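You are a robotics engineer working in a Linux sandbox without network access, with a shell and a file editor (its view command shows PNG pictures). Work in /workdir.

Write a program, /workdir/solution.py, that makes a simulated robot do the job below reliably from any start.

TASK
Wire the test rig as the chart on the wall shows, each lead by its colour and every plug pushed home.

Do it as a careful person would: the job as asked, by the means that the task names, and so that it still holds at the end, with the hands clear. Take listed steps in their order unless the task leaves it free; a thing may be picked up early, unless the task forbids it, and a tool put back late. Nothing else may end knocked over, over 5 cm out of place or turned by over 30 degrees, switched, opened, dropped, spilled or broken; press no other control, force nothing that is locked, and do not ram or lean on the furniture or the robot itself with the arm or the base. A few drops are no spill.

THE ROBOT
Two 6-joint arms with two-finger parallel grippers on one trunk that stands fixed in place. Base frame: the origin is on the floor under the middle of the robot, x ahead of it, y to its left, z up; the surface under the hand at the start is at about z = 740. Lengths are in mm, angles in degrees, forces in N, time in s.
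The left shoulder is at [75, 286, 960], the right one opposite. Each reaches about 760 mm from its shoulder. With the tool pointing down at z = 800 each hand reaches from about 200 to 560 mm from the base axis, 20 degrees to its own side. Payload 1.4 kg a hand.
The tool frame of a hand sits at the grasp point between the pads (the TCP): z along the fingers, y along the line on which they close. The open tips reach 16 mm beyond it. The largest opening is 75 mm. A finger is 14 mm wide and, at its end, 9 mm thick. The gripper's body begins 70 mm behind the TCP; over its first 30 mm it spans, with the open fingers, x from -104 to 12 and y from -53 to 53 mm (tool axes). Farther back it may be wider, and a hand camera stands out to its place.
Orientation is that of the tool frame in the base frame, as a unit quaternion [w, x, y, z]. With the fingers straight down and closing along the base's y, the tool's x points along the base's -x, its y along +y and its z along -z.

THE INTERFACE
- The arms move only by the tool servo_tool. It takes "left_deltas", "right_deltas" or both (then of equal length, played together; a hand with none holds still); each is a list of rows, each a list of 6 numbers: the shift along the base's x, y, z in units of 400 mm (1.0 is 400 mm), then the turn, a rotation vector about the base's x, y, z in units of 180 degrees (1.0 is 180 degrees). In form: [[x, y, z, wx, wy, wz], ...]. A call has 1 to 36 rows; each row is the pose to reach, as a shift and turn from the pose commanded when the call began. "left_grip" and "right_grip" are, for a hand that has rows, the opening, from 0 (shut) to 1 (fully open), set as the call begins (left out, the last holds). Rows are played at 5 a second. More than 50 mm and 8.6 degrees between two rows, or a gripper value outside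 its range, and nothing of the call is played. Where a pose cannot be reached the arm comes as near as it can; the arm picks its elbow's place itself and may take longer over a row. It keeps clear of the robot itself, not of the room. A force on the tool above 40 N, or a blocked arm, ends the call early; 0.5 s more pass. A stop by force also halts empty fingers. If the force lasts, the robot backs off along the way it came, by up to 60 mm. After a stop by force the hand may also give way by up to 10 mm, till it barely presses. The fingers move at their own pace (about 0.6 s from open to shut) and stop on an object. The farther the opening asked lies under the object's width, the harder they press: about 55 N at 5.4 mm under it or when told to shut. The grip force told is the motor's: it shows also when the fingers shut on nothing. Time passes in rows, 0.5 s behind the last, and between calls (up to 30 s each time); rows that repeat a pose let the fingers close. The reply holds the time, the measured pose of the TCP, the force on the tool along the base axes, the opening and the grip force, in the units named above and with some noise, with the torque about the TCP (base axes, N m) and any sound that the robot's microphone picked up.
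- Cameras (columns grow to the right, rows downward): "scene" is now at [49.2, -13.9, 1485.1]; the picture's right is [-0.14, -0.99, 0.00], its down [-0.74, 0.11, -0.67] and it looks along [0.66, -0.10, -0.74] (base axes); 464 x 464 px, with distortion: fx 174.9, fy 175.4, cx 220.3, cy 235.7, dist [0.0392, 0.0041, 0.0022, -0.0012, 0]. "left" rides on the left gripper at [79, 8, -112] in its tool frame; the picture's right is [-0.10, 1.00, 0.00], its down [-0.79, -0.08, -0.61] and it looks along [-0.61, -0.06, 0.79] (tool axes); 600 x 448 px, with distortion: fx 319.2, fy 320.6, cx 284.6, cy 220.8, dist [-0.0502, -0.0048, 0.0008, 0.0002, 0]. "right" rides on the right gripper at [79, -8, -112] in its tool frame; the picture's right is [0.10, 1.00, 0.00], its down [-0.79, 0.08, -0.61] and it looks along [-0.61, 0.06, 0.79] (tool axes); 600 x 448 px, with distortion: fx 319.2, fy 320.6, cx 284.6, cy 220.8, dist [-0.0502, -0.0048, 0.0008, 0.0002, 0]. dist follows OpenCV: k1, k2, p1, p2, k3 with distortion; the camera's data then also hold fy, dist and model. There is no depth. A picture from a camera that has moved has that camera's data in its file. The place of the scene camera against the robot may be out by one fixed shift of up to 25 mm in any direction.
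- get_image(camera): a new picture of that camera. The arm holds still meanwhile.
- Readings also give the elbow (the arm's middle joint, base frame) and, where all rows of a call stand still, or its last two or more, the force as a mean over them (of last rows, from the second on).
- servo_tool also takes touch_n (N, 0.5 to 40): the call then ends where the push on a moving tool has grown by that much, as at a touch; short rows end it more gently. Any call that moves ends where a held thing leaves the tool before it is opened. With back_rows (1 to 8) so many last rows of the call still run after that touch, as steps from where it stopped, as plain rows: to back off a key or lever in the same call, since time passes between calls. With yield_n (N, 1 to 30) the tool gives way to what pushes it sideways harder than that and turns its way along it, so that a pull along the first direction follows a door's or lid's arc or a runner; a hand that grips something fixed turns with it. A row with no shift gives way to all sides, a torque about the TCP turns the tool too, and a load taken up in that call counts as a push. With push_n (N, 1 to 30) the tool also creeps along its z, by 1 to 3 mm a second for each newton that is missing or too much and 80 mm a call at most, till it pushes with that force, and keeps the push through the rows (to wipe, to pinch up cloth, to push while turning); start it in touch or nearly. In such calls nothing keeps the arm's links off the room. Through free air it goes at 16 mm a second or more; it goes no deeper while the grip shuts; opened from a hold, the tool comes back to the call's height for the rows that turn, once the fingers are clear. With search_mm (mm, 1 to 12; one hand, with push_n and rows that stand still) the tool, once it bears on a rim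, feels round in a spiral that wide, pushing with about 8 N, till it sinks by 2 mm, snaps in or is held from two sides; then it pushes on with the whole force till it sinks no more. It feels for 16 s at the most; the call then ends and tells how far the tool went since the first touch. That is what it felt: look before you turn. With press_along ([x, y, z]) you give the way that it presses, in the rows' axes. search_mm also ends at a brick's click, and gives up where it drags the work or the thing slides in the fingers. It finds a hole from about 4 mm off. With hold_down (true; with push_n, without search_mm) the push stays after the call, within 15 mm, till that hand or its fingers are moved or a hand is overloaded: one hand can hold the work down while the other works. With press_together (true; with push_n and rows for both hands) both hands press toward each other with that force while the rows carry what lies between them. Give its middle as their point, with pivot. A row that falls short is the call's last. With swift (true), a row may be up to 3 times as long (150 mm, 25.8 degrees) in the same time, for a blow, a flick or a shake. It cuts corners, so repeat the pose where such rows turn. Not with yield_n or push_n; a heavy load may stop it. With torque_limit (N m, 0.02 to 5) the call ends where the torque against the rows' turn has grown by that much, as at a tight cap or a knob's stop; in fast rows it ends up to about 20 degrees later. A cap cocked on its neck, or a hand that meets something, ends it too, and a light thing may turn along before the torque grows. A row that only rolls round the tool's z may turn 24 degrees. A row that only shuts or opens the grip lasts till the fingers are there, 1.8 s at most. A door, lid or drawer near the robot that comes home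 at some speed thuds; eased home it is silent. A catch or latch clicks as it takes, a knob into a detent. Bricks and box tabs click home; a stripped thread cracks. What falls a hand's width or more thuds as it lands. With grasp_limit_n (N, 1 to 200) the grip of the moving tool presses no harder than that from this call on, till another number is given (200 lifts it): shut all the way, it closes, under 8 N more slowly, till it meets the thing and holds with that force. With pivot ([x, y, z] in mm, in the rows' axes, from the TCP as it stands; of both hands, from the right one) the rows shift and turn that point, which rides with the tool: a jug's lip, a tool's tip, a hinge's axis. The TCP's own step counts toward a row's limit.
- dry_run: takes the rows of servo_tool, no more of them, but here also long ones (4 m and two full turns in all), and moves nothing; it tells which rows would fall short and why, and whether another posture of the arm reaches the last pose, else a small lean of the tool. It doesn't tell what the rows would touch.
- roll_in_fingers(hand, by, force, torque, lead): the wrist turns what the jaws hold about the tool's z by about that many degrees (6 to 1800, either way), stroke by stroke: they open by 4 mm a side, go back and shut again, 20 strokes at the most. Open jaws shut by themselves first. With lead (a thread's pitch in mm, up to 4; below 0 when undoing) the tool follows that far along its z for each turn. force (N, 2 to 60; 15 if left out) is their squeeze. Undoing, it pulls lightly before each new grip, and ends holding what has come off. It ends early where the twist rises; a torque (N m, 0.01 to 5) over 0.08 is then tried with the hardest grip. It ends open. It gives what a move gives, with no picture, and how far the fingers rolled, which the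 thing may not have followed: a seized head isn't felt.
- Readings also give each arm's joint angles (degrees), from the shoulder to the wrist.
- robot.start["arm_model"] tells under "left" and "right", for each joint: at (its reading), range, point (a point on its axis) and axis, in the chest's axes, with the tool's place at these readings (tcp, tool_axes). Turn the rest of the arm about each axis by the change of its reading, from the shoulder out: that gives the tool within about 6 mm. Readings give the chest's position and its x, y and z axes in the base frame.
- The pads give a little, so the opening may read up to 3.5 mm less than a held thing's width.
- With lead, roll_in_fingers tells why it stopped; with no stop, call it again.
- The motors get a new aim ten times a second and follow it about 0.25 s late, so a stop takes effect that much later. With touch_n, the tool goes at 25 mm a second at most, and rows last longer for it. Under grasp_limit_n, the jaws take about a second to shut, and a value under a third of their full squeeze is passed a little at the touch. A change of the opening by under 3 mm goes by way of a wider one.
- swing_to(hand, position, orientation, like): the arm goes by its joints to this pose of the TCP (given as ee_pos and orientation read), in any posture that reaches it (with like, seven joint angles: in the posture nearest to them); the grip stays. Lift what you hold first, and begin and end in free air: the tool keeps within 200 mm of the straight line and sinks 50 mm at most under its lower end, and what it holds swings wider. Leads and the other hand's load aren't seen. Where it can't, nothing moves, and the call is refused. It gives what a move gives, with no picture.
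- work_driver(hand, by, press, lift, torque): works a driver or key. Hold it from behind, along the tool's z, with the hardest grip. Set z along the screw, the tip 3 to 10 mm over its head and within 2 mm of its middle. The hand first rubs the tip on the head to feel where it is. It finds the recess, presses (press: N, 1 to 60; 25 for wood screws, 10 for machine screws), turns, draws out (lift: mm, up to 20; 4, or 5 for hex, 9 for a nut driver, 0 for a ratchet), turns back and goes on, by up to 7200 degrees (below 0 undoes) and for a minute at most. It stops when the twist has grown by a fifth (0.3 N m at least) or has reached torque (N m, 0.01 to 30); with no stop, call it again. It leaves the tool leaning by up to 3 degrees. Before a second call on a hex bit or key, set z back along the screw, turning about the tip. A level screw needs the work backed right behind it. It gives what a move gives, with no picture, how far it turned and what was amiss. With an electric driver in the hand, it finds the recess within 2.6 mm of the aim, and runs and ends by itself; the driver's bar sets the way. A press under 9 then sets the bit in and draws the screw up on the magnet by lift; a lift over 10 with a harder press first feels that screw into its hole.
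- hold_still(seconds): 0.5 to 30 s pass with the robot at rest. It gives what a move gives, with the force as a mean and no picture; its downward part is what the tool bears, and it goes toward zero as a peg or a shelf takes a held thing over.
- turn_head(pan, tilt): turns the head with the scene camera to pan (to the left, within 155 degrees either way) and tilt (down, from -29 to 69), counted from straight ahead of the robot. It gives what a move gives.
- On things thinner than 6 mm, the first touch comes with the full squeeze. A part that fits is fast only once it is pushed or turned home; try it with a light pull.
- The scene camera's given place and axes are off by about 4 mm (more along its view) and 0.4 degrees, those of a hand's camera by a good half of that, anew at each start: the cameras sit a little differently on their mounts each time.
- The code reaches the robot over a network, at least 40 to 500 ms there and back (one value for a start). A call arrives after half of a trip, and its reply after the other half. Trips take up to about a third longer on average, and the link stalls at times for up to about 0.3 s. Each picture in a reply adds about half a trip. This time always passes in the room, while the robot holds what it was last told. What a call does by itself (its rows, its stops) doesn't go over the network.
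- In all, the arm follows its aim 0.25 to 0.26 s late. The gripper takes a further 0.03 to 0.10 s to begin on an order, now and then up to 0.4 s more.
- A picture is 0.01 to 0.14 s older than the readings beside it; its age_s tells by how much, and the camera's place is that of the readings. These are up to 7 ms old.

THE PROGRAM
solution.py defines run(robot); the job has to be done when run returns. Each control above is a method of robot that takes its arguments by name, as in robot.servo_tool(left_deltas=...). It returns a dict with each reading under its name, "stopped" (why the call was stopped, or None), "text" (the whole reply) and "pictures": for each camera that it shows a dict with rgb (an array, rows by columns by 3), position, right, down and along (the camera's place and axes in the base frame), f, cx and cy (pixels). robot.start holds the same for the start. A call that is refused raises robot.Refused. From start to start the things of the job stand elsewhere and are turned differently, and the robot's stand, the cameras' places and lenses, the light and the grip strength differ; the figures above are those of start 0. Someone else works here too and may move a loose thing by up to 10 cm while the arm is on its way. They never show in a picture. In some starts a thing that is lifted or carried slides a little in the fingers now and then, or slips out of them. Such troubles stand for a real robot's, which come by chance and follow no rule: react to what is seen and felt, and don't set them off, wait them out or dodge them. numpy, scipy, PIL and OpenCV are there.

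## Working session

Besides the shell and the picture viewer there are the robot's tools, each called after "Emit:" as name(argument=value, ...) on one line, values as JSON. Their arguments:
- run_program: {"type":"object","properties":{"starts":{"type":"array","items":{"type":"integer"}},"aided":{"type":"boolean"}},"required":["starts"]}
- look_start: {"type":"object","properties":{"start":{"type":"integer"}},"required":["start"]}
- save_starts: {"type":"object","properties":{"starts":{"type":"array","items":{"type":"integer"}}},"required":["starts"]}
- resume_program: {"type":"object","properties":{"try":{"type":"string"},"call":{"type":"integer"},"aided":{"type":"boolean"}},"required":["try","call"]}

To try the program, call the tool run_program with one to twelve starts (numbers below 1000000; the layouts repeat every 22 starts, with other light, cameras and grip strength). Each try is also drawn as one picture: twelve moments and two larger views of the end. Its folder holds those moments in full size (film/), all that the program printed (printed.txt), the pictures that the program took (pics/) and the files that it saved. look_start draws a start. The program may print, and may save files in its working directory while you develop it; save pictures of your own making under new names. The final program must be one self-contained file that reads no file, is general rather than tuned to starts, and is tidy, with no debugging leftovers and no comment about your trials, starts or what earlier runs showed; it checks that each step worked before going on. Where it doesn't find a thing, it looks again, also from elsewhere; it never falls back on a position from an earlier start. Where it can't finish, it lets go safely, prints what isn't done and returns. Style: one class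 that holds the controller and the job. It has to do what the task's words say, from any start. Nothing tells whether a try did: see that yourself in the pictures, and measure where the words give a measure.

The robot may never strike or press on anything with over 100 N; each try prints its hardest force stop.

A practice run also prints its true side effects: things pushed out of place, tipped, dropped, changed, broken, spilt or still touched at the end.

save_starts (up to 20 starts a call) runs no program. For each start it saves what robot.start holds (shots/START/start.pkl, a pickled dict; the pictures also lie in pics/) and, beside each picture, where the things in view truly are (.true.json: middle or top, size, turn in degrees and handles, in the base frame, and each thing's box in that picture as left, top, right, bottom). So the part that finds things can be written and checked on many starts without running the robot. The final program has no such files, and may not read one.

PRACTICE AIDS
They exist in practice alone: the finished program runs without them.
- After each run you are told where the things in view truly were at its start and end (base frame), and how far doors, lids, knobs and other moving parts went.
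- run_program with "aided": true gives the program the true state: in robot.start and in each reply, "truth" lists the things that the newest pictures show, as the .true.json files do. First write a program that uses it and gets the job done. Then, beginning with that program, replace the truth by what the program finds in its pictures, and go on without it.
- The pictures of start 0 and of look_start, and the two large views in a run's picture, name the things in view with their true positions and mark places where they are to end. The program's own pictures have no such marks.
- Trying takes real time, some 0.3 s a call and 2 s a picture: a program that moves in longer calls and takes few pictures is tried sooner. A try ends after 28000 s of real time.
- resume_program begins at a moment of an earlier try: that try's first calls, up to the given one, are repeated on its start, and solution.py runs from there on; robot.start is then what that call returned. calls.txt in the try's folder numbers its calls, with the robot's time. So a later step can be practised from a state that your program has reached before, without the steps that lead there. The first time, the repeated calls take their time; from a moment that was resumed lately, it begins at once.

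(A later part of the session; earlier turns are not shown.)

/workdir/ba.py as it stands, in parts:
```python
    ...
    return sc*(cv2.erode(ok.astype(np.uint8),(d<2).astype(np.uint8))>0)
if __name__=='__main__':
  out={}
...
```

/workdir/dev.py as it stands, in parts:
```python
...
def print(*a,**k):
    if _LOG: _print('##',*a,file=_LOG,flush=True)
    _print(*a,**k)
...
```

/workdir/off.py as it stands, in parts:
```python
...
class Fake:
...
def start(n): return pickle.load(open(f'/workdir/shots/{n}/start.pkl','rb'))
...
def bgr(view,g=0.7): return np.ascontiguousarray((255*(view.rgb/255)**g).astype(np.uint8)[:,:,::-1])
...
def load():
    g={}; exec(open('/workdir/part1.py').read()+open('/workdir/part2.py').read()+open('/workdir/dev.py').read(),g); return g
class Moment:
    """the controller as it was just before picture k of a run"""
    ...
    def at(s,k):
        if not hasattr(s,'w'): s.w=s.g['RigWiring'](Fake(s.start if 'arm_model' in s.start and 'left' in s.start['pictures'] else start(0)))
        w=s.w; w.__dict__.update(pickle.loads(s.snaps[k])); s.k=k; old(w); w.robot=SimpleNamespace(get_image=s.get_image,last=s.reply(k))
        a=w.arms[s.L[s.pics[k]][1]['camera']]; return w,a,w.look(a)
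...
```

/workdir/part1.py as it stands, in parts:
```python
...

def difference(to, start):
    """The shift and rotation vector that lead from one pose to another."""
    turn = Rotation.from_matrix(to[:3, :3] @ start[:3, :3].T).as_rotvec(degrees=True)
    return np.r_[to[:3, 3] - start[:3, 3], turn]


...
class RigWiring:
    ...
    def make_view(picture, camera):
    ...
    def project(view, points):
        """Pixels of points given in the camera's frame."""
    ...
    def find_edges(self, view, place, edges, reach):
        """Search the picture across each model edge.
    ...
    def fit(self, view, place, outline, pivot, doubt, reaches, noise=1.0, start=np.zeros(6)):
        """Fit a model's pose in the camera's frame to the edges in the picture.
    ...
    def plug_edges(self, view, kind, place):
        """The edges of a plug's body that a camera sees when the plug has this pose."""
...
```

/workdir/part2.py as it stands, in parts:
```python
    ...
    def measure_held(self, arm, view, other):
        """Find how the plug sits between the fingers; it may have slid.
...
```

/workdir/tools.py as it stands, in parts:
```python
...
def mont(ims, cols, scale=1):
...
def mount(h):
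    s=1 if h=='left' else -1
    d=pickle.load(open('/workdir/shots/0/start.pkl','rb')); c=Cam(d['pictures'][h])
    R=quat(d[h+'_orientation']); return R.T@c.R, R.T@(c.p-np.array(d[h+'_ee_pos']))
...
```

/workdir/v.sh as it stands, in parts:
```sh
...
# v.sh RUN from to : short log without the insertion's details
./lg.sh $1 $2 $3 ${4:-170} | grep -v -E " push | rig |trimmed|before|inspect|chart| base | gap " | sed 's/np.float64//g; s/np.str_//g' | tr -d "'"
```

View /workdir/tmp/a.png

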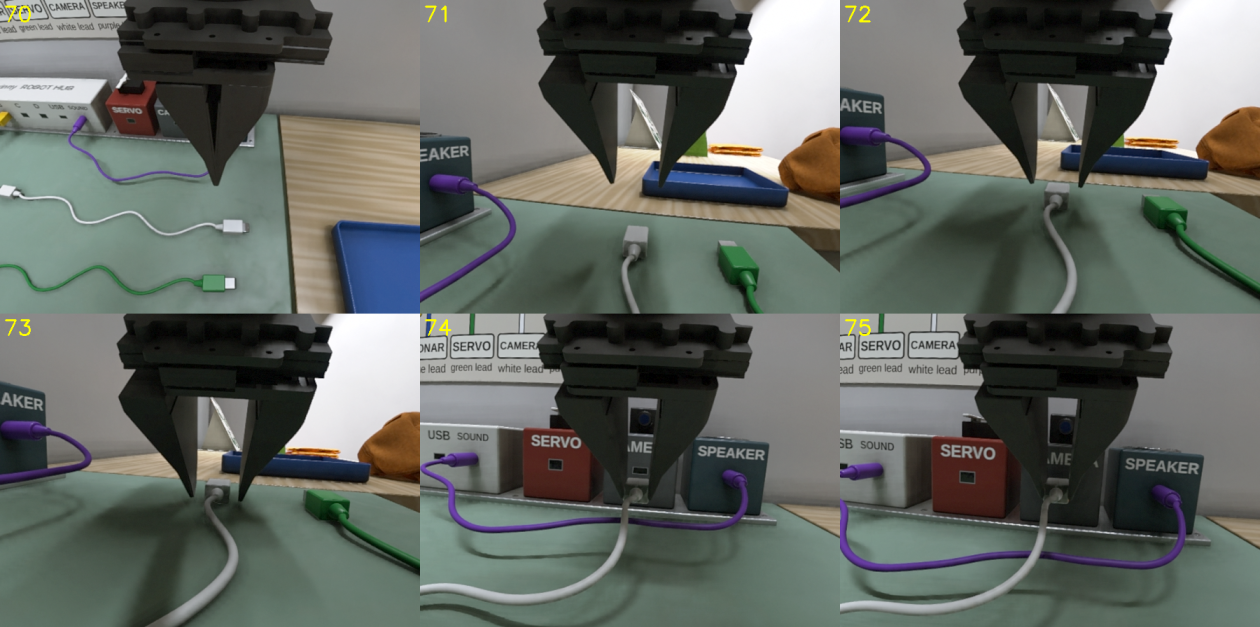

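```bash
cd /workdir && cat > t70.py <<'E'
# the tip before each hard push, and whether it snapped
import sys,re,glob,numpy as np
rows=[]
for f in sorted(sum([glob.glob(f'runs/{p}*/log.txt') for p in sys.argv[1:]],[])):
    L=open(f).read().split('\n'); col=''
    for i,l in enumerate(L):
        if '=====' in l: col=' '.join(l.split('=====')[1].split()[:2])
        if 'trimmed' in l:
            tips=[];j=i+1;snap=False;hard=False; last=None; held=None
            for k in range(i,max(i-9,0),-1):
                if ' held ' in L[k]: held=L[k].split('held')[1]; break
            while j<len(L) and not re.search(r' rig | gap |=====',L[j]):
                if 'snap' in L[j]: snap=True
                m=re.search(r'push ([\d.]+) \[(.*?)\]',L[j])
                if m:
                    v=[float(x) for x in m[2].split()]
                    if float(m[1])>10: hard=True; last=v
                    elif not hard and float(m[1])==3.5: tips.append(v)
                if 'While pushing' in L[j]: hard=True
                j+=1
            rows.append((f.split('/')[1],re.search(r'/ *(\d+)',l)[1],col,snap,hard,tips,last,held))
ok=[r for r in rows if r[3]]; print(len(rows),len(ok))
T=np.array([r[5][-1] for r in ok]); F=np.array([r[5][0] for r in ok])
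print('last light tip pct',np.percentile(T,[0,2,10,50,90,98,100],axis=0).round(1).T)
print('first touch pct',np.percentile(F,[0,2,10,50,90,98,100],axis=0).round(1).T)
for r in rows:
    if not r[3]: print(r[0],r[1],r[2],'HARD' if r[4] else 'soft',r[5],r[6],r[7])
print()
for r in ok:
    if r[5][-1][2]<-3.5 or r[5][0][0]>3: print('ok',r[0],r[1],r[2],r[5],r[6],r[7])
E
python t70.py 032 033
```

```text
288 259
last light tip pct [[-3.1  1.6  3.9  7.1  9.5 11.1 13.7]
 [-2.4 -1.7 -1.1  0.2  1.5  2.2  3. ]
 [-9.  -5.3 -2.5 -0.1  1.2  1.8  4.5]]
first touch pct [[-7.1 -3.3 -1.3  0.5  3.3  5.   6.1]
 [-2.6 -1.4 -0.9  0.2  1.3  2.1  3.2]
 [-3.3  0.2  1.2  2.8  5.2  7.   8.5]]
032_start76 38 red BATTERY HARD [[6.6, -0.1, 8.0], [10.4, -0.2, -1.3]] [13.5, -0.4, -0.9]  0.77 39 [-0.1 -0.2 -2.4]
032_start76 75 white USB HARD [[6.1, 1.2, 7.6], [6.1, 1.0, -3.3]] [6.5, 1.8, -3.5]  0.78 61 [-0.1 -0.6 -3.6]
032_start76 78 white USB HARD [[6.5, 1.3, 9.1], [6.9, 0.9, -5.8]] [7.3, 1.4, -9.1]  0.76 66 [0.2 -2.4 11.2]
032_start76 130 green SERVO soft [[-5.0, -0.5, -1.5], [-5.7, -3.5, -11.5]] None  0.78 63 [0.5 1.2 0.1]
032_start78 105 purple SOUND HARD [[9.6, 1.8, 12.1], [9.6, 1.7, -5.0]] [10.1, 2.0, -11.6]  0.91 37 [-0.2 -2.7 7.0]
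032_start78 108 purple SOUND HARD [[9.1, 0.0, 11.4], [12.2, -1.1, -5.6]] [19.1, -0.9, -5.6]  0.67 43 [-0.3 0.8 -5.3]
032_start79 34 yellow JOYSTICK soft [[1.0, -1.3, 1.3], [1.5, -1.0, -0.2], [2.0, -0.4, -0.6], [2.3, -0.1, -2.3]] None  0.8 77 [-0.6 -3.6 17.4]
032_start79 67 red BATTERY HARD [[-2.2, 0.5, 2.5], [2.3, -0.9, -5.9]] [4.9, -0.5, -12.5]  0.8 55 [0.6 -0.0 5.0]
032_start79 69 red BATTERY HARD [[-0.4, 0.3, 1.7], [3.1, 0.2, -4.1]] [5.4, -1.1, -10.2]  0.75 46 [0.2 0.8 -3.9]
032_start79 71 red BATTERY HARD [[-0.6, 1.6, 2.5], [4.1, 0.1, -5.0]] [5.8, 0.1, -9.8]  0.87 49 [0.2 0.4 -1.3]
032_start79 73 red BATTERY HARD [[-0.5, -1.3, 2.3], [3.8, -0.5, -3.9]] [7.1, 0.4, -8.4]  0.8 46 [0.1 0.3 -1.0]
032_start79 75 red BATTERY soft [[0.5, 1.9, 2.7], [0.9, 1.9, -7.1]] None  0.77 47 [-0.1 -0.2 1.5]
032_start79 78 red BATTERY HARD [[1.1, -0.4, 3.8], [3.9, -0.2, -5.2]] [6.5, -0.1, -11.9]  0.73 49 [-0.2 -1.3 6.0]
032_start80 19 blue SONAR soft [[-0.2, 0.2, 2.7], [0.4, 0.0, -3.5]] None  0.95 81 [0.1 0.4 1.3]
032_start81 83 green SERVO soft [[2.4, 0.5, 5.4], [2.1, -0.1, -6.1]] None  0.69 75 [-0.1 -4.6 18.5]
032_start83 43 yellow JOYSTICK HARD [[-5.4, 0.1, -1.0], [-1.9, 0.6, -6.7]] [-1.4, 0.5, -9.6]  0.9 68 [0.3 1.5 0.6]
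032_start85 54 yellow JOYSTICK HARD [[1.3, -0.0, 3.7], [8.6, 0.2, -0.9]] [12.7, 0.4, -0.8]  0.89 65 [-0.3 0.1 1.7]
032_start85 119 green SERVO soft [[-6.3, -0.0, -1.8], [-7.1, -3.2, -13.6]] None  0.73 60 [0.3 0.6 0.6]
032_start87 65 purple SPEAKER soft [[1.6, 0.5, 2.8], [3.4, 1.3, -8.2]] None  0.78 47 [0.2 -2.5 6.5]
033_start67 34 yellow JOYSTICK HARD [[2.2, -0.5, 5.2], [5.3, -0.6, -8.1]] [10.3, -0.6, -10.2]  0.73 64 [-0.4 -2.8 10.6]
033_start69 86 white CAMERA soft [[3.6, -0.6, 6.2], [3.7, -1.2, -7.0]] None  0.85 78 [-0.5 -4.6 17.4]
033_start70 74 purple SPEAKER HARD [[2.9, -1.2, 5.5], [3.7, -1.0, 0.5], [3.9, -1.9, -1.4]] [3.5, -1.5, -4.4]  0.79 42 [-0.0 -0.8 0.7]
033_start70 90 white USB soft [[1.7, -2.6, 3.7], [1.8, -3.5, -6.9]] None  0.95 75 [0.2 -0.9 0.3]
033_start71 62 red POWER HARD [[5.8, 1.6, 6.9], [10.4, 1.2, -0.3]] [13.0, 1.1, -0.2]  0.93 46 [-0.2 1.5 -1.7]
033_start73 62 red POWER HARD [[5.8, 0.3, 6.0], [9.9, 0.8, -1.0]] [12.9, 1.4, -0.8]  0.87 51 [-0.4 -0.0 -0.4]
033_start73 72 white USB soft [[-2.3, -0.2, 2.5], [-1.8, -0.4, -2.8]] None  0.86 58 [0.0 1.9 -12.0]
033_start74 20 blue A soft [[-0.2, 1.1, 2.4], [0.7, 0.7, 2.0], [0.4, 0.1, 1.2], [0.6, 0.0, 0.9]] None  0.85 57 [-0.2 2.1 -9.1]
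033_start74 74 white CAMERA soft [[-3.6, 0.0, 1.3], [-0.9, 0.3, -4.4]] None  0.9 66 [-0.1 -0.3 -0.1]
033_start74 100 purple SOUND HARD [[4.4, 0.4, 5.6], [7.9, -0.2, -5.5]] None  0.8 49 [0.4 -1.7 6.2]

ok 032_start76 47 red POWER [[5.1, -0.1, 5.3], [9.3, 1.5, -0.5]] [14.8, 1.0, -0.4]  0.86 46 [-0.1 -0.2 -0.3]
ok 032_start78 33 red BATTERY [[4.8, -0.9, 7.3], [8.9, 0.3, -1.5]] [13.3, 0.5, -1.7]  0.85 42 [-0.2 0.4 -1.1]
ok 032_start78 50 yellow JOYSTICK [[-0.3, 1.1, 3.4], [3.9, 0.8, -6.6]] [12.7, 0.5, -6.2]  0.91 74 [-0.5 -2.2 10.5]
ok 032_start79 98 purple SOUND [[3.3, 0.4, 5.5], [10.8, -0.8, -0.3]] [17.4, -0.8, 1.1]  1.0 57 [-0.1 0.9 -0.1]
ok 032_start79 106 white CAMERA [[-0.3, 0.3, 2.9], [3.9, 0.8, -4.5]] [8.0, 0.6, -4.0]  0.83 70 [-0.3 -1.6 10.8]
ok 032_start79 126 green SERVO [[-1.5, -0.8, 3.0], [4.4, 0.5, -4.9]] [10.1, 0.2, -4.7]  0.92 76 [-0.5 -1.7 10.6]
ok 032_start79 136 green D [[0.0, -0.9, 3.9], [4.5, -1.7, -5.0]] [12.7, -1.4, -4.5]  0.82 67 [-0.2 -1.5 10.9]
ok 032_start80 52 red POWER [[6.1, -0.2, 7.4], [10.0, 0.6, -1.4]] [14.9, 0.2, -0.8]  0.87 50 [-0.3 0.4 -0.4]
ok 032_start80 79 purple SOUND [[3.4, 1.8, 5.4], [7.7, -1.6, -5.0]] [16.9, -1.7, -3.0]  0.76 65 [-0.1 -1.2 0.9]
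ok 032_start81 33 red POWER [[5.3, -1.5, 6.9], [8.0, 1.7, -2.1]] [14.9, 0.8, -2.0]  0.87 49 [-0.2 1.5 3.8]
ok 032_start81 72 purple SOUND [[4.3, 0.4, 7.0], [11.8, -1.0, -1.0]] [18.4, -0.0, -0.3]  0.94 53 [-0.0 0.7 -0.6]
ok 032_start82 50 red POWER [[5.1, 1.4, 6.0], [8.6, 2.2, -0.3]] [13.3, 1.5, -0.1]  0.79 43 [-0.2 0.2 -0.2]
ok 032_start82 64 red BATTERY [[-7.1, 0.6, -3.3], [-3.1, 1.6, -9.0]] [1.6, 1.1, -11.5]  0.68 59 [0.1 -3.3 2.2]
ok 032_start82 72 white CAMERA [[-1.0, 0.4, 2.2], [3.2, 1.0, -4.1]] [7.5, 0.6, -4.1]  0.91 82 [-0.1 -2.3 6.8]
ok 032_start83 19 red BATTERY [[4.2, -0.3, 6.3], [7.1, 0.3, -4.5]] [13.4, 0.5, -4.5]  0.78 51 [-0.3 -1.5 0.9]
ok 032_start83 26 red POWER [[3.5, 2.3, 5.1], [7.2, 1.1, -0.1]] [13.1, 1.1, -0.4]  0.88 50 [0.2 0.4 -0.3]
ok 032_start83 83 white CAMERA [[-0.3, 0.8, 1.4], [3.8, 0.7, -3.6]] [8.1, 0.2, -2.7]  0.92 74 [-0.1 -2.1 10.9]
ok 032_start85 28 red BATTERY [[3.7, -0.7, 4.7], [8.0, 0.1, -0.9]] [13.6, 0.3, -1.0]  0.79 43 [-0.2 -0.1 0.1]
ok 032_start85 87 purple SOUND [[5.9, 2.1, 7.7], [13.7, -0.7, -1.2]] [19.9, -0.8, -0.3]  0.83 56 [-0.3 -0.1 5.3]
ok 032_start87 34 yellow JOYSTICK [[-0.4, 0.4, 3.7], [4.0, 0.3, -6.4]] [12.2, -0.1, -5.8]  0.93 81 [-0.7 -2.8 10.4]
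ok 032_start87 75 purple SOUND [[3.1, -1.3, 5.6], [10.1, -1.8, -1.3]] [17.0, -1.6, -1.1]  0.93 51 [-0.1 -0.9 -0.7]
ok 032_start87 83 white CAMERA [[-2.6, -0.2, 0.4], [1.6, -0.5, -3.6]] [6.2, -0.6, -3.7]  0.88 80 [-0.0 -2.4 6.5]
ok 032_start87 91 white USB [[-1.4, -0.9, 1.5], [2.3, -1.4, -5.3]] [7.2, -1.4, -5.1]  0.85 77 [-0.5 -4.0 7.7]
ok 033_start66 47 red BATTERY [[4.8, 0.2, 8.0], [9.0, 0.1, -0.6]] [14.6, 0.1, -0.1]  0.75 46 [-0.4 0.5 0.4]
ok 033_start66 90 green SERVO [[1.0, 0.3, 3.1], [5.5, 0.2, -5.9]] [13.2, 0.5, -5.4]  0.92 75 [-0.6 -2.5 10.8]
ok 033_start67 51 red BATTERY [[3.6, -0.0, 5.0], [8.1, -1.2, 0.3]] [13.1, -0.9, 0.9]  0.74 41 [0.0 1.4 -1.2]
ok 033_start67 58 red POWER [[5.0, -1.0, 8.5], [9.2, 1.3, -0.4]] [14.6, 0.9, -0.2]  0.93 53 [-0.2 0.8 -0.9]
ok 033_start68 47 red BATTERY [[4.0, 0.1, 5.9], [7.9, -0.1, 0.2]] [13.6, 0.0, 0.2]  0.81 50 [-0.3 0.4 -0.0]
ok 033_start68 54 red POWER [[5.0, -0.9, 5.2], [8.5, 0.7, -0.8]] [14.3, 0.6, -0.6]  0.93 50 [-0.3 0.6 -0.6]
ok 033_start68 61 purple SPEAKER [[3.6, -1.0, 5.8], [11.4, 0.6, -1.1]] [17.8, 0.0, -0.7]  0.81 47 [-0.1 -0.5 0.5]
ok 033_start68 84 white CAMERA [[-1.3, 1.1, 0.9], [2.9, 1.3, -3.7]] [7.6, 0.4, -3.9]  0.69 57 [0.1 -2.2 6.7]
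ok 033_start69 46 yellow B [[3.2, 0.7, 1.4], [9.4, 0.0, 0.7]] [15.6, 0.2, 0.2]  0.95 70 [-0.0 -0.1 -0.1]
ok 033_start69 63 red POWER [[3.4, 0.3, 4.1], [7.6, 0.6, 0.4]] [12.9, 0.5, 1.2]  0.93 49 [0.0 0.7 -0.5]
ok 033_start70 34 yellow JOYSTICK [[-1.9, 0.7, 1.3], [4.6, 1.6, -4.5]] [10.2, 1.3, -4.4]  0.95 78 [0.1 -1.5 9.4]
ok 033_start70 67 purple SOUND [[3.2, 0.7, 5.4], [9.5, 0.2, -1.8]] [17.5, 0.7, -1.1]  0.94 57 [0.0 -0.3 0.3]
ok 033_start70 76 purple SPEAKER [[3.2, 2.0, 3.6], [10.9, 1.7, -1.2]] [17.0, 1.3, -1.2]  0.88 53 [-0.0 0.0 -0.0]
ok 033_start71 92 white USB [[3.5, 0.6, 5.8], [7.1, 0.6, -0.9]] [12.7, 0.9, -0.5]  0.9 74 [-0.4 0.3 -0.2]
ok 033_start72 42 yellow B [[3.1, 3.2, 3.9], [9.6, 1.8, -0.1]] [16.5, 1.1, -0.3]  0.9 72 [-0.1 -0.3 0.0]
ok 033_start72 56 red POWER [[3.3, 1.1, 5.3], [7.8, 3.0, 0.3]] [12.7, 2.0, 0.4]  0.93 50 [0.1 0.6 -2.2]
ok 033_start72 83 purple SOUND [[4.2, -0.8, 6.3], [11.3, -0.9, -1.4]] [18.3, -1.0, -1.1]  0.88 50 [-0.1 0.3 -0.2]
ok 033_start73 36 yellow JOYSTICK [[0.5, 0.7, 2.9], [4.3, 0.0, -6.4]] [12.6, 0.3, -6.3]  0.77 70 [-0.6 -1.9 10.7]
ok 033_start73 55 red BATTERY [[1.2, 0.0, 2.3], [5.2, -0.5, -5.2]] [12.2, -0.4, -4.5]  0.75 44 [-0.2 -0.4 3.3]
ok 033_start74 76 white CAMERA [[-3.6, 0.3, 1.3], [-0.4, 0.3, -4.3]] [1.9, 0.2, -3.5]  0.9 63 [0.1 1.1 -4.6]
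ok 033_start74 92 purple SPEAKER [[3.3, 0.8, 5.0], [10.9, -0.4, -1.6]] [17.5, -0.7, -1.3]  0.88 52 [0.2 2.8 1.0]
ok 033_start75 42 yellow B [[0.6, 0.8, 3.2], [4.8, 0.5, -4.3]] [13.5, 0.5, -3.7]  0.92 77 [0.3 -2.3 6.8]
ok 033_start75 52 red BATTERY [[4.0, 0.3, 6.3], [8.0, -0.6, -1.1]] [13.5, -0.4, -0.9]  0.74 43 [-0.0 -0.3 -0.1]
ok 033_start75 86 purple SPEAKER [[3.3, -1.0, 4.7], [9.4, -1.0, -1.3]] [17.6, -1.0, -1.4]  0.8 45 [0.0 -0.4 -0.7]
ok 033_start84 53 yellow JOYSTICK [[3.3, -1.8, 1.7], [9.6, -1.1, -0.7]] [16.6, -1.4, -0.9]  0.76 59 [-0.4 -0.3 -0.2]
ok 033_start84 69 purple SPEAKER [[4.2, 0.3, 5.3], [11.1, 0.6, -1.8]] [18.1, 0.2, -2.1]  0.82 48 [-0.1 -1.1 0.1]
```

```bash
cd /workdir && cat off.py && grep -l measure_held t*.py
```

```text
import pickle, numpy as np, cv2, importlib, sys
np.set_printoptions(precision=2,suppress=True,linewidth=170)
class Fake:
    class Refused(Exception): pass
    def __init__(s,start): s.start=start
def start(n): return pickle.load(open(f'/workdir/shots/{n}/start.pkl','rb'))
def record(run):
    import glob
    return [x for f in sorted(glob.glob(f'/workdir/runs/{run}/rec*.pkl')) for x in pickle.load(open(f,'rb'))]
def rec(run):
    L=record(run)
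    for n,k,r in L:
        for p in r.get('pictures',{}).values():
            p['rgb']=cv2.imdecode(np.frombuffer(p['rgb'],np.uint8),1)
    return L
class Replay:
    """answers picture requests from a record, in order"""
    class Refused(Exception): pass
    def __init__(s,run):
        s.L=rec(run); s.start=s.L[0][2]; s.i=0
        s.pics=[i for i,(n,k,r) in enumerate(s.L) if n=='get_image']; s.k=0
    def turn_head(s,**k): pass
    def get_image(s,camera):
        i=s.pics[s.k]; s.k+=1; s.i=i
        assert s.L[i][1]['camera']==camera,(s.L[i][1],camera)
        return s.L[i][2]
    def sync(s,w,k=None):
        if k is not None: s.k=k
        i=s.pics[s.k]; c=s.L[i][1]['camera']
        for j in range(i,-1,-1):
            if 'left_ee_pos' in s.L[j][2]: w.reply=s.L[j][2]; break
        for a in w.arms.values(): w.take_reply(a,w.reply)
        return w.arms.get(c)
def bgr(view,g=0.7): return np.ascontiguousarray((255*(view.rgb/255)**g).astype(np.uint8)[:,:,::-1])
def draw(w,view,pts=None,scale=2,flip=True,col=(0,255,255),im=None):
    if im is None: im=cv2.resize(bgr(view),None,fx=scale,fy=scale,interpolation=cv2.INTER_CUBIC)
    if pts is None: pts=w.rig_edges[:,:3]
    for u,v in w.pixels(view,pts):
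        if abs(u)<2000 and abs(v)<2000: cv2.circle(im,(int((u+.5)*scale*8),int((v+.5)*scale*8)),6,col,-1,cv2.LINE_AA,3)
    return np.ascontiguousarray(im[::-1,::-1]) if flip else im
def load():
    g={}; exec(open('/workdir/part1.py').read()+open('/workdir/part2.py').read()+open('/workdir/dev.py').read(),g); return g
class Moment:
    """the controller as it was just before picture k of a run"""
    def __init__(s,run,g):
        s.L=record(run); s.snaps=dict(pickle.load(open(f'/workdir/runs/{run}/snaps.pkl','rb'))); s.g=g
        s.pics=[i for i,(n,k,r) in enumerate(s.L) if n=='get_image']; s.start=s.L[0][2]
    def reply(s,k):
        r=dict(s.L[s.pics[k]][2]); r['pictures']={c:dict(p,rgb=cv2.imdecode(np.frombuffer(p['rgb'],np.uint8),1)) for c,p in r['pictures'].items()}; return r
    def get_image(s,camera): s.last=s.reply(s.k); return s.last
    def at(s,k):
        if not hasattr(s,'w'): s.w=s.g['RigWiring'](Fake(s.start if 'arm_model' in s.start and 'left' in s.start['pictures'] else start(0)))
        w=s.w; w.__dict__.update(pickle.loads(s.snaps[k])); s.k=k; old(w); w.robot=SimpleNamespace(get_image=s.get_image,last=s.reply(k))
        a=w.arms[s.L[s.pics[k]][1]['camera']]; return w,a,w.look(a)
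from types import SimpleNamespace

def old(w):
    for a in w.arms.values():
        if not hasattr(a,'link'):
            a.link=a.q; st=w.state.copy(); w.state[a.lasting]-=w.offset(a,a.q)-st[a.lasting]-st[a.passing]
t23.py
```

```bash
cd /workdir && cat > t71.py <<'E'
# held fits drawn on the picture: prior (cyan), fit (yellow)
from off import *
from tools import mont
g=load(); g['_LOG']=sys.stdout; ims=[]
for run,k in eval(sys.argv[1]):
    M=Moment(run,g)
    w,a,far=M.at(k-1); w,a,near=M.at(k); before=a.held.place.copy()
    w.measure_held(a,near,far)
    c=w.project(near,g['carry'](np.linalg.inv(a.mount)@before,[[0,0,0]]))[0].astype(int); S=6; R=32
    for v,over in ((far,0),(near,0),(near,1)):
        im=cv2.resize(bgr(v,0.55)[c[1]-R:c[1]+R,c[0]-R:c[0]+R],None,fx=S,fy=S,interpolation=cv2.INTER_CUBIC)
        if over:
            for pl,col in ((before,(255,255,0)),(a.held.place,(0,255,255))):
                p=np.linalg.inv(a.mount)@pl
                for u,vv in w.project(near,g['carry'](p,w.plug_edges(near,a.held.kind,p)[:,:3])):
                    cv2.circle(im,(int((u-c[0]+R+.5)*S),int((vv-c[1]+R+.5)*S)),2,col,-1)
        ims.append(np.ascontiguousarray(im[::-1,::-1]))
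cv2.imwrite('tmp/a.png',mont(ims,3,1.0 if len(ims)<=9 else 0.75))
E
python t71.py "[('033_start68',75),('033_start73',36),('033_start66',90)]"
```

```text
   0/ -1   held 0.75 65 [-0.4 -3.1 20.9]
   0/ -1   held 0.82 53 [-0.6 -0.0 0.5]
   0/ -1   held 0.86 67 [-0.1 2.6 -10.2]
```

View /workdir/tmp/a.png

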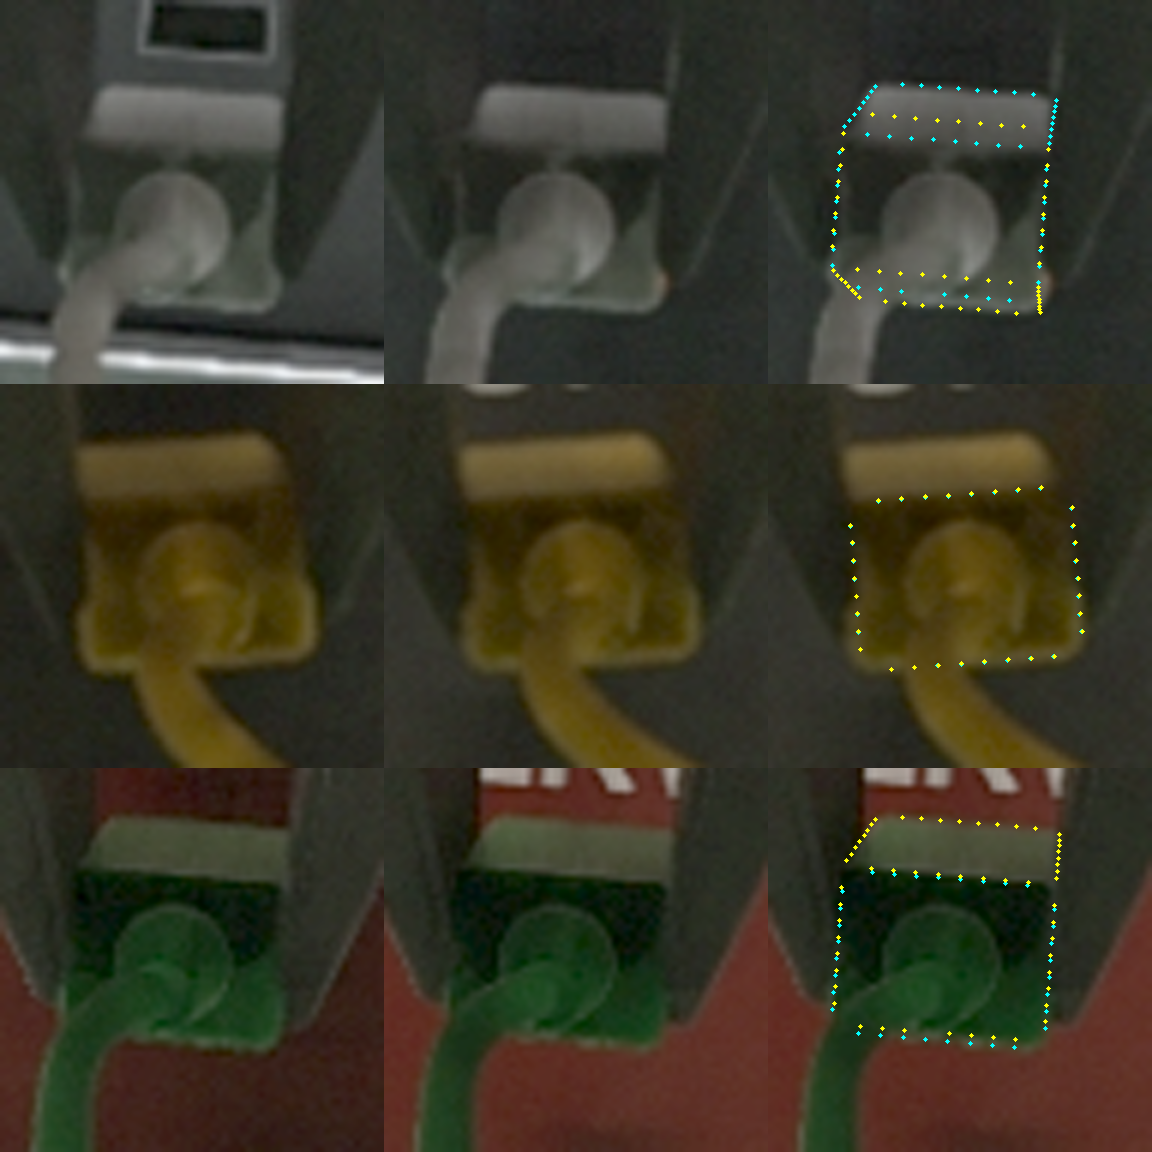

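```bash
cd /workdir && cat > t72.py <<'E'
# collect all held measurements: (run, pic of near view, logged slide, tip at the snap)
import sys,re,glob,pickle
out=[]
for f in sorted(sum([glob.glob(f'runs/{p}*/log.txt') for p in sys.argv[1:]],[])):
    L=open(f).read().split('\n'); col=''; first=True
    for i,l in enumerate(L):
        if '=====' in l: col=' '.join(l.split('=====')[1].split()[:2])
        if ' width ' in l: first=True
        m=re.search(r'/ *(\d+)   held ([\d.]+) (\d+) \[(.*)\]',l)
        if m:
            j=i+1; snap=False; last=None
            while j<len(L) and not re.search(r' held | gap |=====',L[j]):
                if 'snap' in L[j]: snap=True
                p=re.search(r'push (17.5|24.5) \[(.*?)\]',L[j])
                if p: last=[float(x) for x in p[2].split()]
                j+=1
            out.append(dict(run=f.split('/')[1],pic=int(m[1]),col=col,slide=[float(x) for x in m[4].split()],snap=snap,last=last,first=first)); first=False
pickle.dump(out,open('tmp/helds.pkl','wb')); print(len(out))
for o in out:
    if abs(o['slide'][2])>4.5: print(o['run'],o['pic'],o['col'],o['slide'],o['snap'],o['last'],'' if o['first'] else 'again')
E
python t72.py 032 033
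```

```text
291
032_start76 77 white USB [0.2, -2.4, 11.2] False [7.3, 1.4, -9.1] again
032_start76 132 green SERVO [0.0, 3.6, -18.1] False None again
032_start77 19 blue A [0.3, -0.4, 6.2] True [11.6, 0.2, -2.7] 
032_start78 49 yellow JOYSTICK [-0.5, -2.2, 10.5] True [12.7, 0.5, -6.2] 
032_start78 104 purple SOUND [-0.2, -2.7, 7.0] False [10.1, 2.0, -11.6] 
032_start78 107 purple SOUND [-0.3, 0.8, -5.3] False [19.1, -0.9, -5.6] again
032_start79 33 yellow JOYSTICK [-0.6, -3.6, 17.4] False None 
032_start79 36 yellow JOYSTICK [0.3, 2.7, -11.0] True [13.7, -0.9, -1.4] again
032_start79 56 red POWER [0.1, -0.6, -5.9] True [10.5, 0.7, 1.9] 
032_start79 66 red BATTERY [0.6, -0.0, 5.0] False [4.9, -0.5, -12.5] 
032_start79 77 red BATTERY [-0.2, -1.3, 6.0] False [6.5, -0.1, -11.9] again
032_start79 105 white CAMERA [-0.3, -1.6, 10.8] True [8.0, 0.6, -4.0] 
032_start79 125 green SERVO [-0.5, -1.7, 10.6] True [10.1, 0.2, -4.7] 
032_start79 135 green D [-0.2, -1.5, 10.9] True [12.7, -1.4, -4.5] 
032_start81 82 green SERVO [-0.1, -4.6, 18.5] False None 
032_start81 85 green SERVO [0.6, 3.1, -12.9] True [14.6, 0.0, -3.1] again
032_start82 71 white CAMERA [-0.1, -2.3, 6.8] True [7.5, 0.6, -4.1] 
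032_start83 82 white CAMERA [-0.1, -2.1, 10.9] True [8.1, 0.2, -2.7] 
032_start85 86 purple SOUND [-0.3, -0.1, 5.3] True [19.9, -0.8, -0.3] 
032_start85 121 green SERVO [-0.1, 4.8, -20.9] False None again
032_start87 33 yellow JOYSTICK [-0.7, -2.8, 10.4] True [12.2, -0.1, -5.8] 
032_start87 64 purple SPEAKER [0.2, -2.5, 6.5] False None 
032_start87 67 purple SPEAKER [0.2, 2.3, -10.0] True [15.4, 1.0, -1.8] again
032_start87 82 white CAMERA [-0.0, -2.4, 6.5] True [6.2, -0.6, -3.7] 
032_start87 90 white USB [-0.5, -4.0, 7.7] True [7.2, -1.4, -5.1] 
033_start66 89 green SERVO [-0.6, -2.5, 10.8] True [13.2, 0.5, -5.4] 
033_start67 33 yellow JOYSTICK [-0.4, -2.8, 10.6] False [10.3, -0.6, -10.2] 
033_start67 36 yellow JOYSTICK [-0.1, 3.3, -11.6] True [15.4, 0.3, 0.3] again
033_start68 75 white CAMERA [-0.4, -3.1, 20.9] False None 
033_start68 83 white CAMERA [0.1, -2.2, 6.7] True [7.6, 0.4, -3.9] 
033_start69 39 yellow JOYSTICK [-0.4, 1.7, -7.1] True [13.6, -0.5, 4.7] 
033_start69 85 white CAMERA [-0.5, -4.6, 17.4] False None 
033_start69 88 white CAMERA [0.0, 3.1, -13.0] True [10.8, 0.0, -3.2] again
033_start70 33 yellow JOYSTICK [0.1, -1.5, 9.4] True [10.2, 1.3, -4.4] 
033_start70 106 green D [0.5, -1.3, -4.8] True [12.6, -0.2, 0.2] 
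033_start73 35 yellow JOYSTICK [-0.6, -1.9, 10.7] True [12.6, 0.3, -6.3] 
033_start73 71 white USB [0.0, 1.9, -12.0] False None 
033_start73 74 white USB [-0.2, -3.1, 12.0] True [6.0, -0.2, 0.3] again
033_start74 19 blue A [-0.2, 2.1, -9.1] False None 
033_start74 22 blue A [0.1, -2.7, 8.7] True [12.4, 1.4, 1.3] again
033_start74 44 yellow B [-0.1, 2.1, -8.4] True [12.5, 0.8, 4.0] 
033_start74 76 white CAMERA [0.1, 1.1, -4.6] True [1.9, 0.2, -3.5] again
033_start74 99 purple SOUND [0.4, -1.7, 6.2] False None 
033_start75 41 yellow B [0.3, -2.3, 6.8] True [13.5, 0.5, -3.7] 
```

```bash
cd /workdir && cat > t73.py <<'E'
# keep the pictures and priors of all first held measurements
from off import *
import copy
g=load(); g['_LOG']=sys.stdout
H=[h for h in pickle.load(open('tmp/helds.pkl','rb')) if h['first']]; out=[]; M=None; cur=None
for h in H:
    if h['run']!=cur: cur=h['run']; M=Moment(cur,g)
    w,a,far=M.at(h['pic']-1); w,a,near=M.at(h['pic'])
    c=w.project(near,g['carry'](np.linalg.inv(a.mount)@a.held.place,[[0,0,0]]))[0].astype(int)-70
    cut=lambda im:np.ascontiguousarray(im[c[1]:c[1]+140,c[0]:c[0]+140])
    lens=near.lens.copy(); lens[:2,2]-=c
    out.append(dict(h,near=cut(near.rgb).astype(np.uint8),far=cut(far.rgb).astype(np.uint8),free=cut(near.free),lens=lens,dist=near.dist,mount=a.mount,place=a.held.place,kind=a.held.kind,colour=a.held.colour))
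pickle.dump(out,open('tmp/heldset.pkl','wb')); print(len(out))
E
time python t73.py
cat > t74.py <<'E'
from off import *
g=load(); g['_LOG']=open('/dev/null','w')
S=pickle.load(open('tmp/heldset.pkl','rb')); w=g['RigWiring'](Fake(start(0)))
def views(h):
    vs=[]
    for k in('near','far'):
        v=w.make_view(dict(rgb=h[k],f=1,cx=0,cy=0,dist=h['dist']),np.eye(4)); v.lens=h['lens']; v.free=h['free']; vs.append(v)
    return SimpleNamespace(mount=h['mount'],held=SimpleNamespace(place=h['place'].copy(),kind=h['kind'],colour=h['colour'])),*vs
if __name__=='__main__':
  import itertools
  pose,inverse,difference=g['pose'],g['inverse'],g['difference']
  for run,pic in eval(sys.argv[1]):
    h=next(h for h in S if h['run']==run and h['pic']==pic); arm,view,other=views(h); held=arm.held; view.twins=[other.soft]
    doubt=np.diag(np.array([1.0,0.02,1.5,0.02,3.0,0.02])**2); res=[]
    for z,pitch in itertools.product((0,-2.5,2.5,-5,5),(0,-7,7,-14,14,-21,21)):
        place=inverse(arm.mount)@held.place@pose((0,0,z),(0,pitch,0))
        f=w.fit(view,place,lambda p:w.plug_edges(view,held.kind,p),place,doubt,(4,3,2),0.7)
        s=difference(inverse(held.place)@arm.mount@f.place,np.eye(4))
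        res.append((round(f.matched*(1+f.share)*(1-0.025*np.linalg.norm(s/np.repeat([1,3],3)))),round(f.matched),round(f.share,2),s[[0,2,4]].round(1).tolist(),inverse(f.place)[:3,3].round().tolist()))
    print(run,pic,h['col'])
    for r in sorted(res,reverse=True)[:7]: print('  ',r)
E
python t74.py "[('033_start68',75),('033_start73',35),('033_start66',89),('033_start73',71),('033_start74',19)]" | sed 's/np.float64//g'
```

```text
270
033_start68 75 white CAMERA
   (92, 65, (0.75), [-0.4, -3.1, 20.9], [-161.0, -11.0, -22.0])
   (84, 55, (0.7), [-0.4, -2.9, 10.0], [-162.0, -11.0, 9.0])
   (84, 50, (0.71), [0.0, -0.6, -2.2], [-157.0, -11.0, 40.0])
   (79, 51, (0.65), [-0.0, -1.3, -5.8], [-154.0, -11.0, 51.0])
   (71, 47, (0.59), [-0.0, 0.6, 3.8], [-160.0, -11.0, 23.0])
   (70, 43, (0.63), [-0.3, -0.3, -0.7], [-158.0, -11.0, 36.0])
   (69, 51, (0.53), [-0.2, -5.0, 0.7], [-159.0, -11.0, 37.0])
033_start73 35 yellow JOYSTICK
   (111, 70, (0.77), [-0.6, -1.9, 10.7], [-153.0, 8.0, 8.0])
   (107, 62, (0.76), [-0.3, 0.5, 1.1], [-150.0, 8.0, 31.0])
   (97, 58, (0.71), [-0.3, 0.5, 1.0], [-150.0, 8.0, 31.0])
   (97, 58, (0.71), [-0.4, 0.5, 1.0], [-149.0, 8.0, 31.0])
   (94, 57, (0.89), [-0.7, -2.5, 13.9], [-153.0, 8.0, -0.0])
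   (85, 58, (0.61), [-0.0, -3.2, 5.4], [-152.0, 8.0, 23.0])
   (83, 59, (0.59), [-0.1, -4.9, -2.9], [-147.0, 8.0, 46.0])
033_start66 89 green SERVO
   (127, 75, (0.92), [-0.6, -2.5, 10.8], [-158.0, -8.0, 8.0])
   (113, 63, (0.81), [-0.1, 0.1, 0.2], [-155.0, -8.0, 34.0])
   (113, 63, (0.81), [-0.2, 0.1, 0.3], [-155.0, -8.0, 34.0])
   (112, 67, (0.86), [0.2, 4.2, 0.8], [-155.0, -8.0, 29.0])
   (104, 59, (0.76), [-0.2, 0.1, 0.4], [-155.0, -8.0, 34.0])
   (101, 69, (0.78), [-0.3, -4.0, 17.2], [-159.0, -8.0, -9.0])
   (97, 61, (0.78), [0.3, 4.0, 1.7], [-156.0, -8.0, 26.0])
033_start73 71 white USB
   (96, 58, (0.86), [0.0, 1.9, -12.0], [-142.0, -7.0, 64.0])
   (96, 56, (0.75), [-0.1, -1.1, 0.3], [-152.0, -7.0, 35.0])
   (83, 54, (0.65), [0.1, 3.2, 1.2], [-153.0, -7.0, 29.0])
   (82, 51, (0.75), [0.1, 1.2, -9.2], [-145.0, -7.0, 58.0])
   (81, 51, (0.74), [0.2, 1.1, -8.8], [-145.0, -7.0, 57.0])
   (77, 51, (0.67), [-0.2, 3.8, -1.3], [-151.0, -7.0, 35.0])
   (69, 48, (0.7), [-0.1, 5.2, -7.2], [-147.0, -7.0, 49.0])
033_start74 19 blue A
   (96, 60, (0.81), [-0.0, 4.7, -3.0], [-153.0, 7.0, 37.0])
   (96, 60, (0.81), [0.0, 4.7, -3.1], [-152.0, 7.0, 37.0])
   (96, 57, (0.85), [-0.2, 2.1, -9.1], [-147.0, 7.0, 55.0])
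   (95, 57, (0.84), [-0.3, 2.1, -8.7], [-147.0, 7.0, 54.0])
   (95, 56, (0.71), [-0.1, -0.2, 0.3], [-154.0, 7.0, 33.0])
   (95, 56, (0.71), [-0.1, -0.2, 0.1], [-154.0, 7.0, 33.0])
   (95, 56, (0.71), [-0.2, -0.2, 0.4], [-154.0, 7.0, 33.0])
real	0m9.969s
user	0m8.840s
sys	0m1.074s
```

```bash
cd /workdir && cat > t75.py <<'E'
# all candidate fits for each held measurement, from the true prior, with details for trying out scores
from t74 import *
import itertools,time
from multiprocessing import Pool
pose,inverse,difference,carry,edge=g['pose'],g['inverse'],g['difference'],g['carry'],g['edge']
def job(h):
    arm,view,other=views(h); held=arm.held; view.twins=[other.soft]
    doubt=np.diag(np.array([1.0,0.02,1.5,0.02,3.0,0.02])**2); res=[]
    for z,pitch in itertools.product((0,-2.5,2.5,-5,5),(0,-7,7,-14,14,-21,21)):
        place=inverse(arm.mount)@held.place@pose((0,0,z),(0,pitch,0))
        f=w.fit(view,place,lambda p:w.plug_edges(view,held.kind,p),place,doubt,(4,3,2),0.7)
        res.append(SimpleNamespace(place=f.place,matched=f.matched,share=f.share,slide=difference(inverse(held.place)@arm.mount@f.place,np.eye(4))))
    return res
if __name__=='__main__':
    with Pool(2) as p: R=p.map(job,S)
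    pickle.dump(R,open('tmp/heldfits.pkl','wb'))
E
time python t75.py
cat > t76.py <<'E'
from t74 import *
from tools import mont
inverse,carry=g['inverse'],g['carry']
R=pickle.load(open('tmp/heldfits.pkl','rb')); ims=[]
sel=eval(sys.argv[1])
for run,pic in sel:
    i=next(i for i,h in enumerate(S) if h['run']==run and h['pic']==pic); h=S[i]; arm,view,other=views(h); view.twins=[other.soft]
    near=min(R[i],key=lambda f:np.linalg.norm(f.slide/np.repeat([1,3],3)))
    best=max(R[i],key=lambda f:f.matched*(1+f.share)*(1-0.025*np.linalg.norm(f.slide/np.repeat([1,3],3))))
    for f in (near,best):
        im=cv2.resize(bgr(view,0.55)[38:102,38:102],None,fx=5,fy=5,interpolation=cv2.INTER_CUBIC)
        im[cv2.resize(view.free[38:102,38:102],None,fx=5,fy=5,interpolation=cv2.INTER_NEAREST)==0]//=2
        e=w.plug_edges(view,h['kind'],f.place); L,px,n,st=w.find_edges(view,f.place,e,2); at=w.project(view,carry(f.place,e[:,:3]))
        for (u,v),l,p,s in zip(at,L,px,st):
            c=(90,90,90) if l==0 else (0,255,0) if s>0 and np.linalg.norm(p-(u,v))<0.9 else (0,0,255)
            cv2.circle(im,(int((u-38+.5)*5),int((v-38+.5)*5)),2,c,-1)
        ims.append(np.ascontiguousarray(im[::-1,::-1]))
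cv2.imwrite('tmp/a.png',mont(ims,4,1.0))
E
python t76.py "[('033_start68',75),('033_start73',35),('033_start66',89),('033_start73',71),('033_start74',19),('033_start74',99)]"
```

```text
real	0m28.663s
user	0m54.663s
sys	0m0.160s
```

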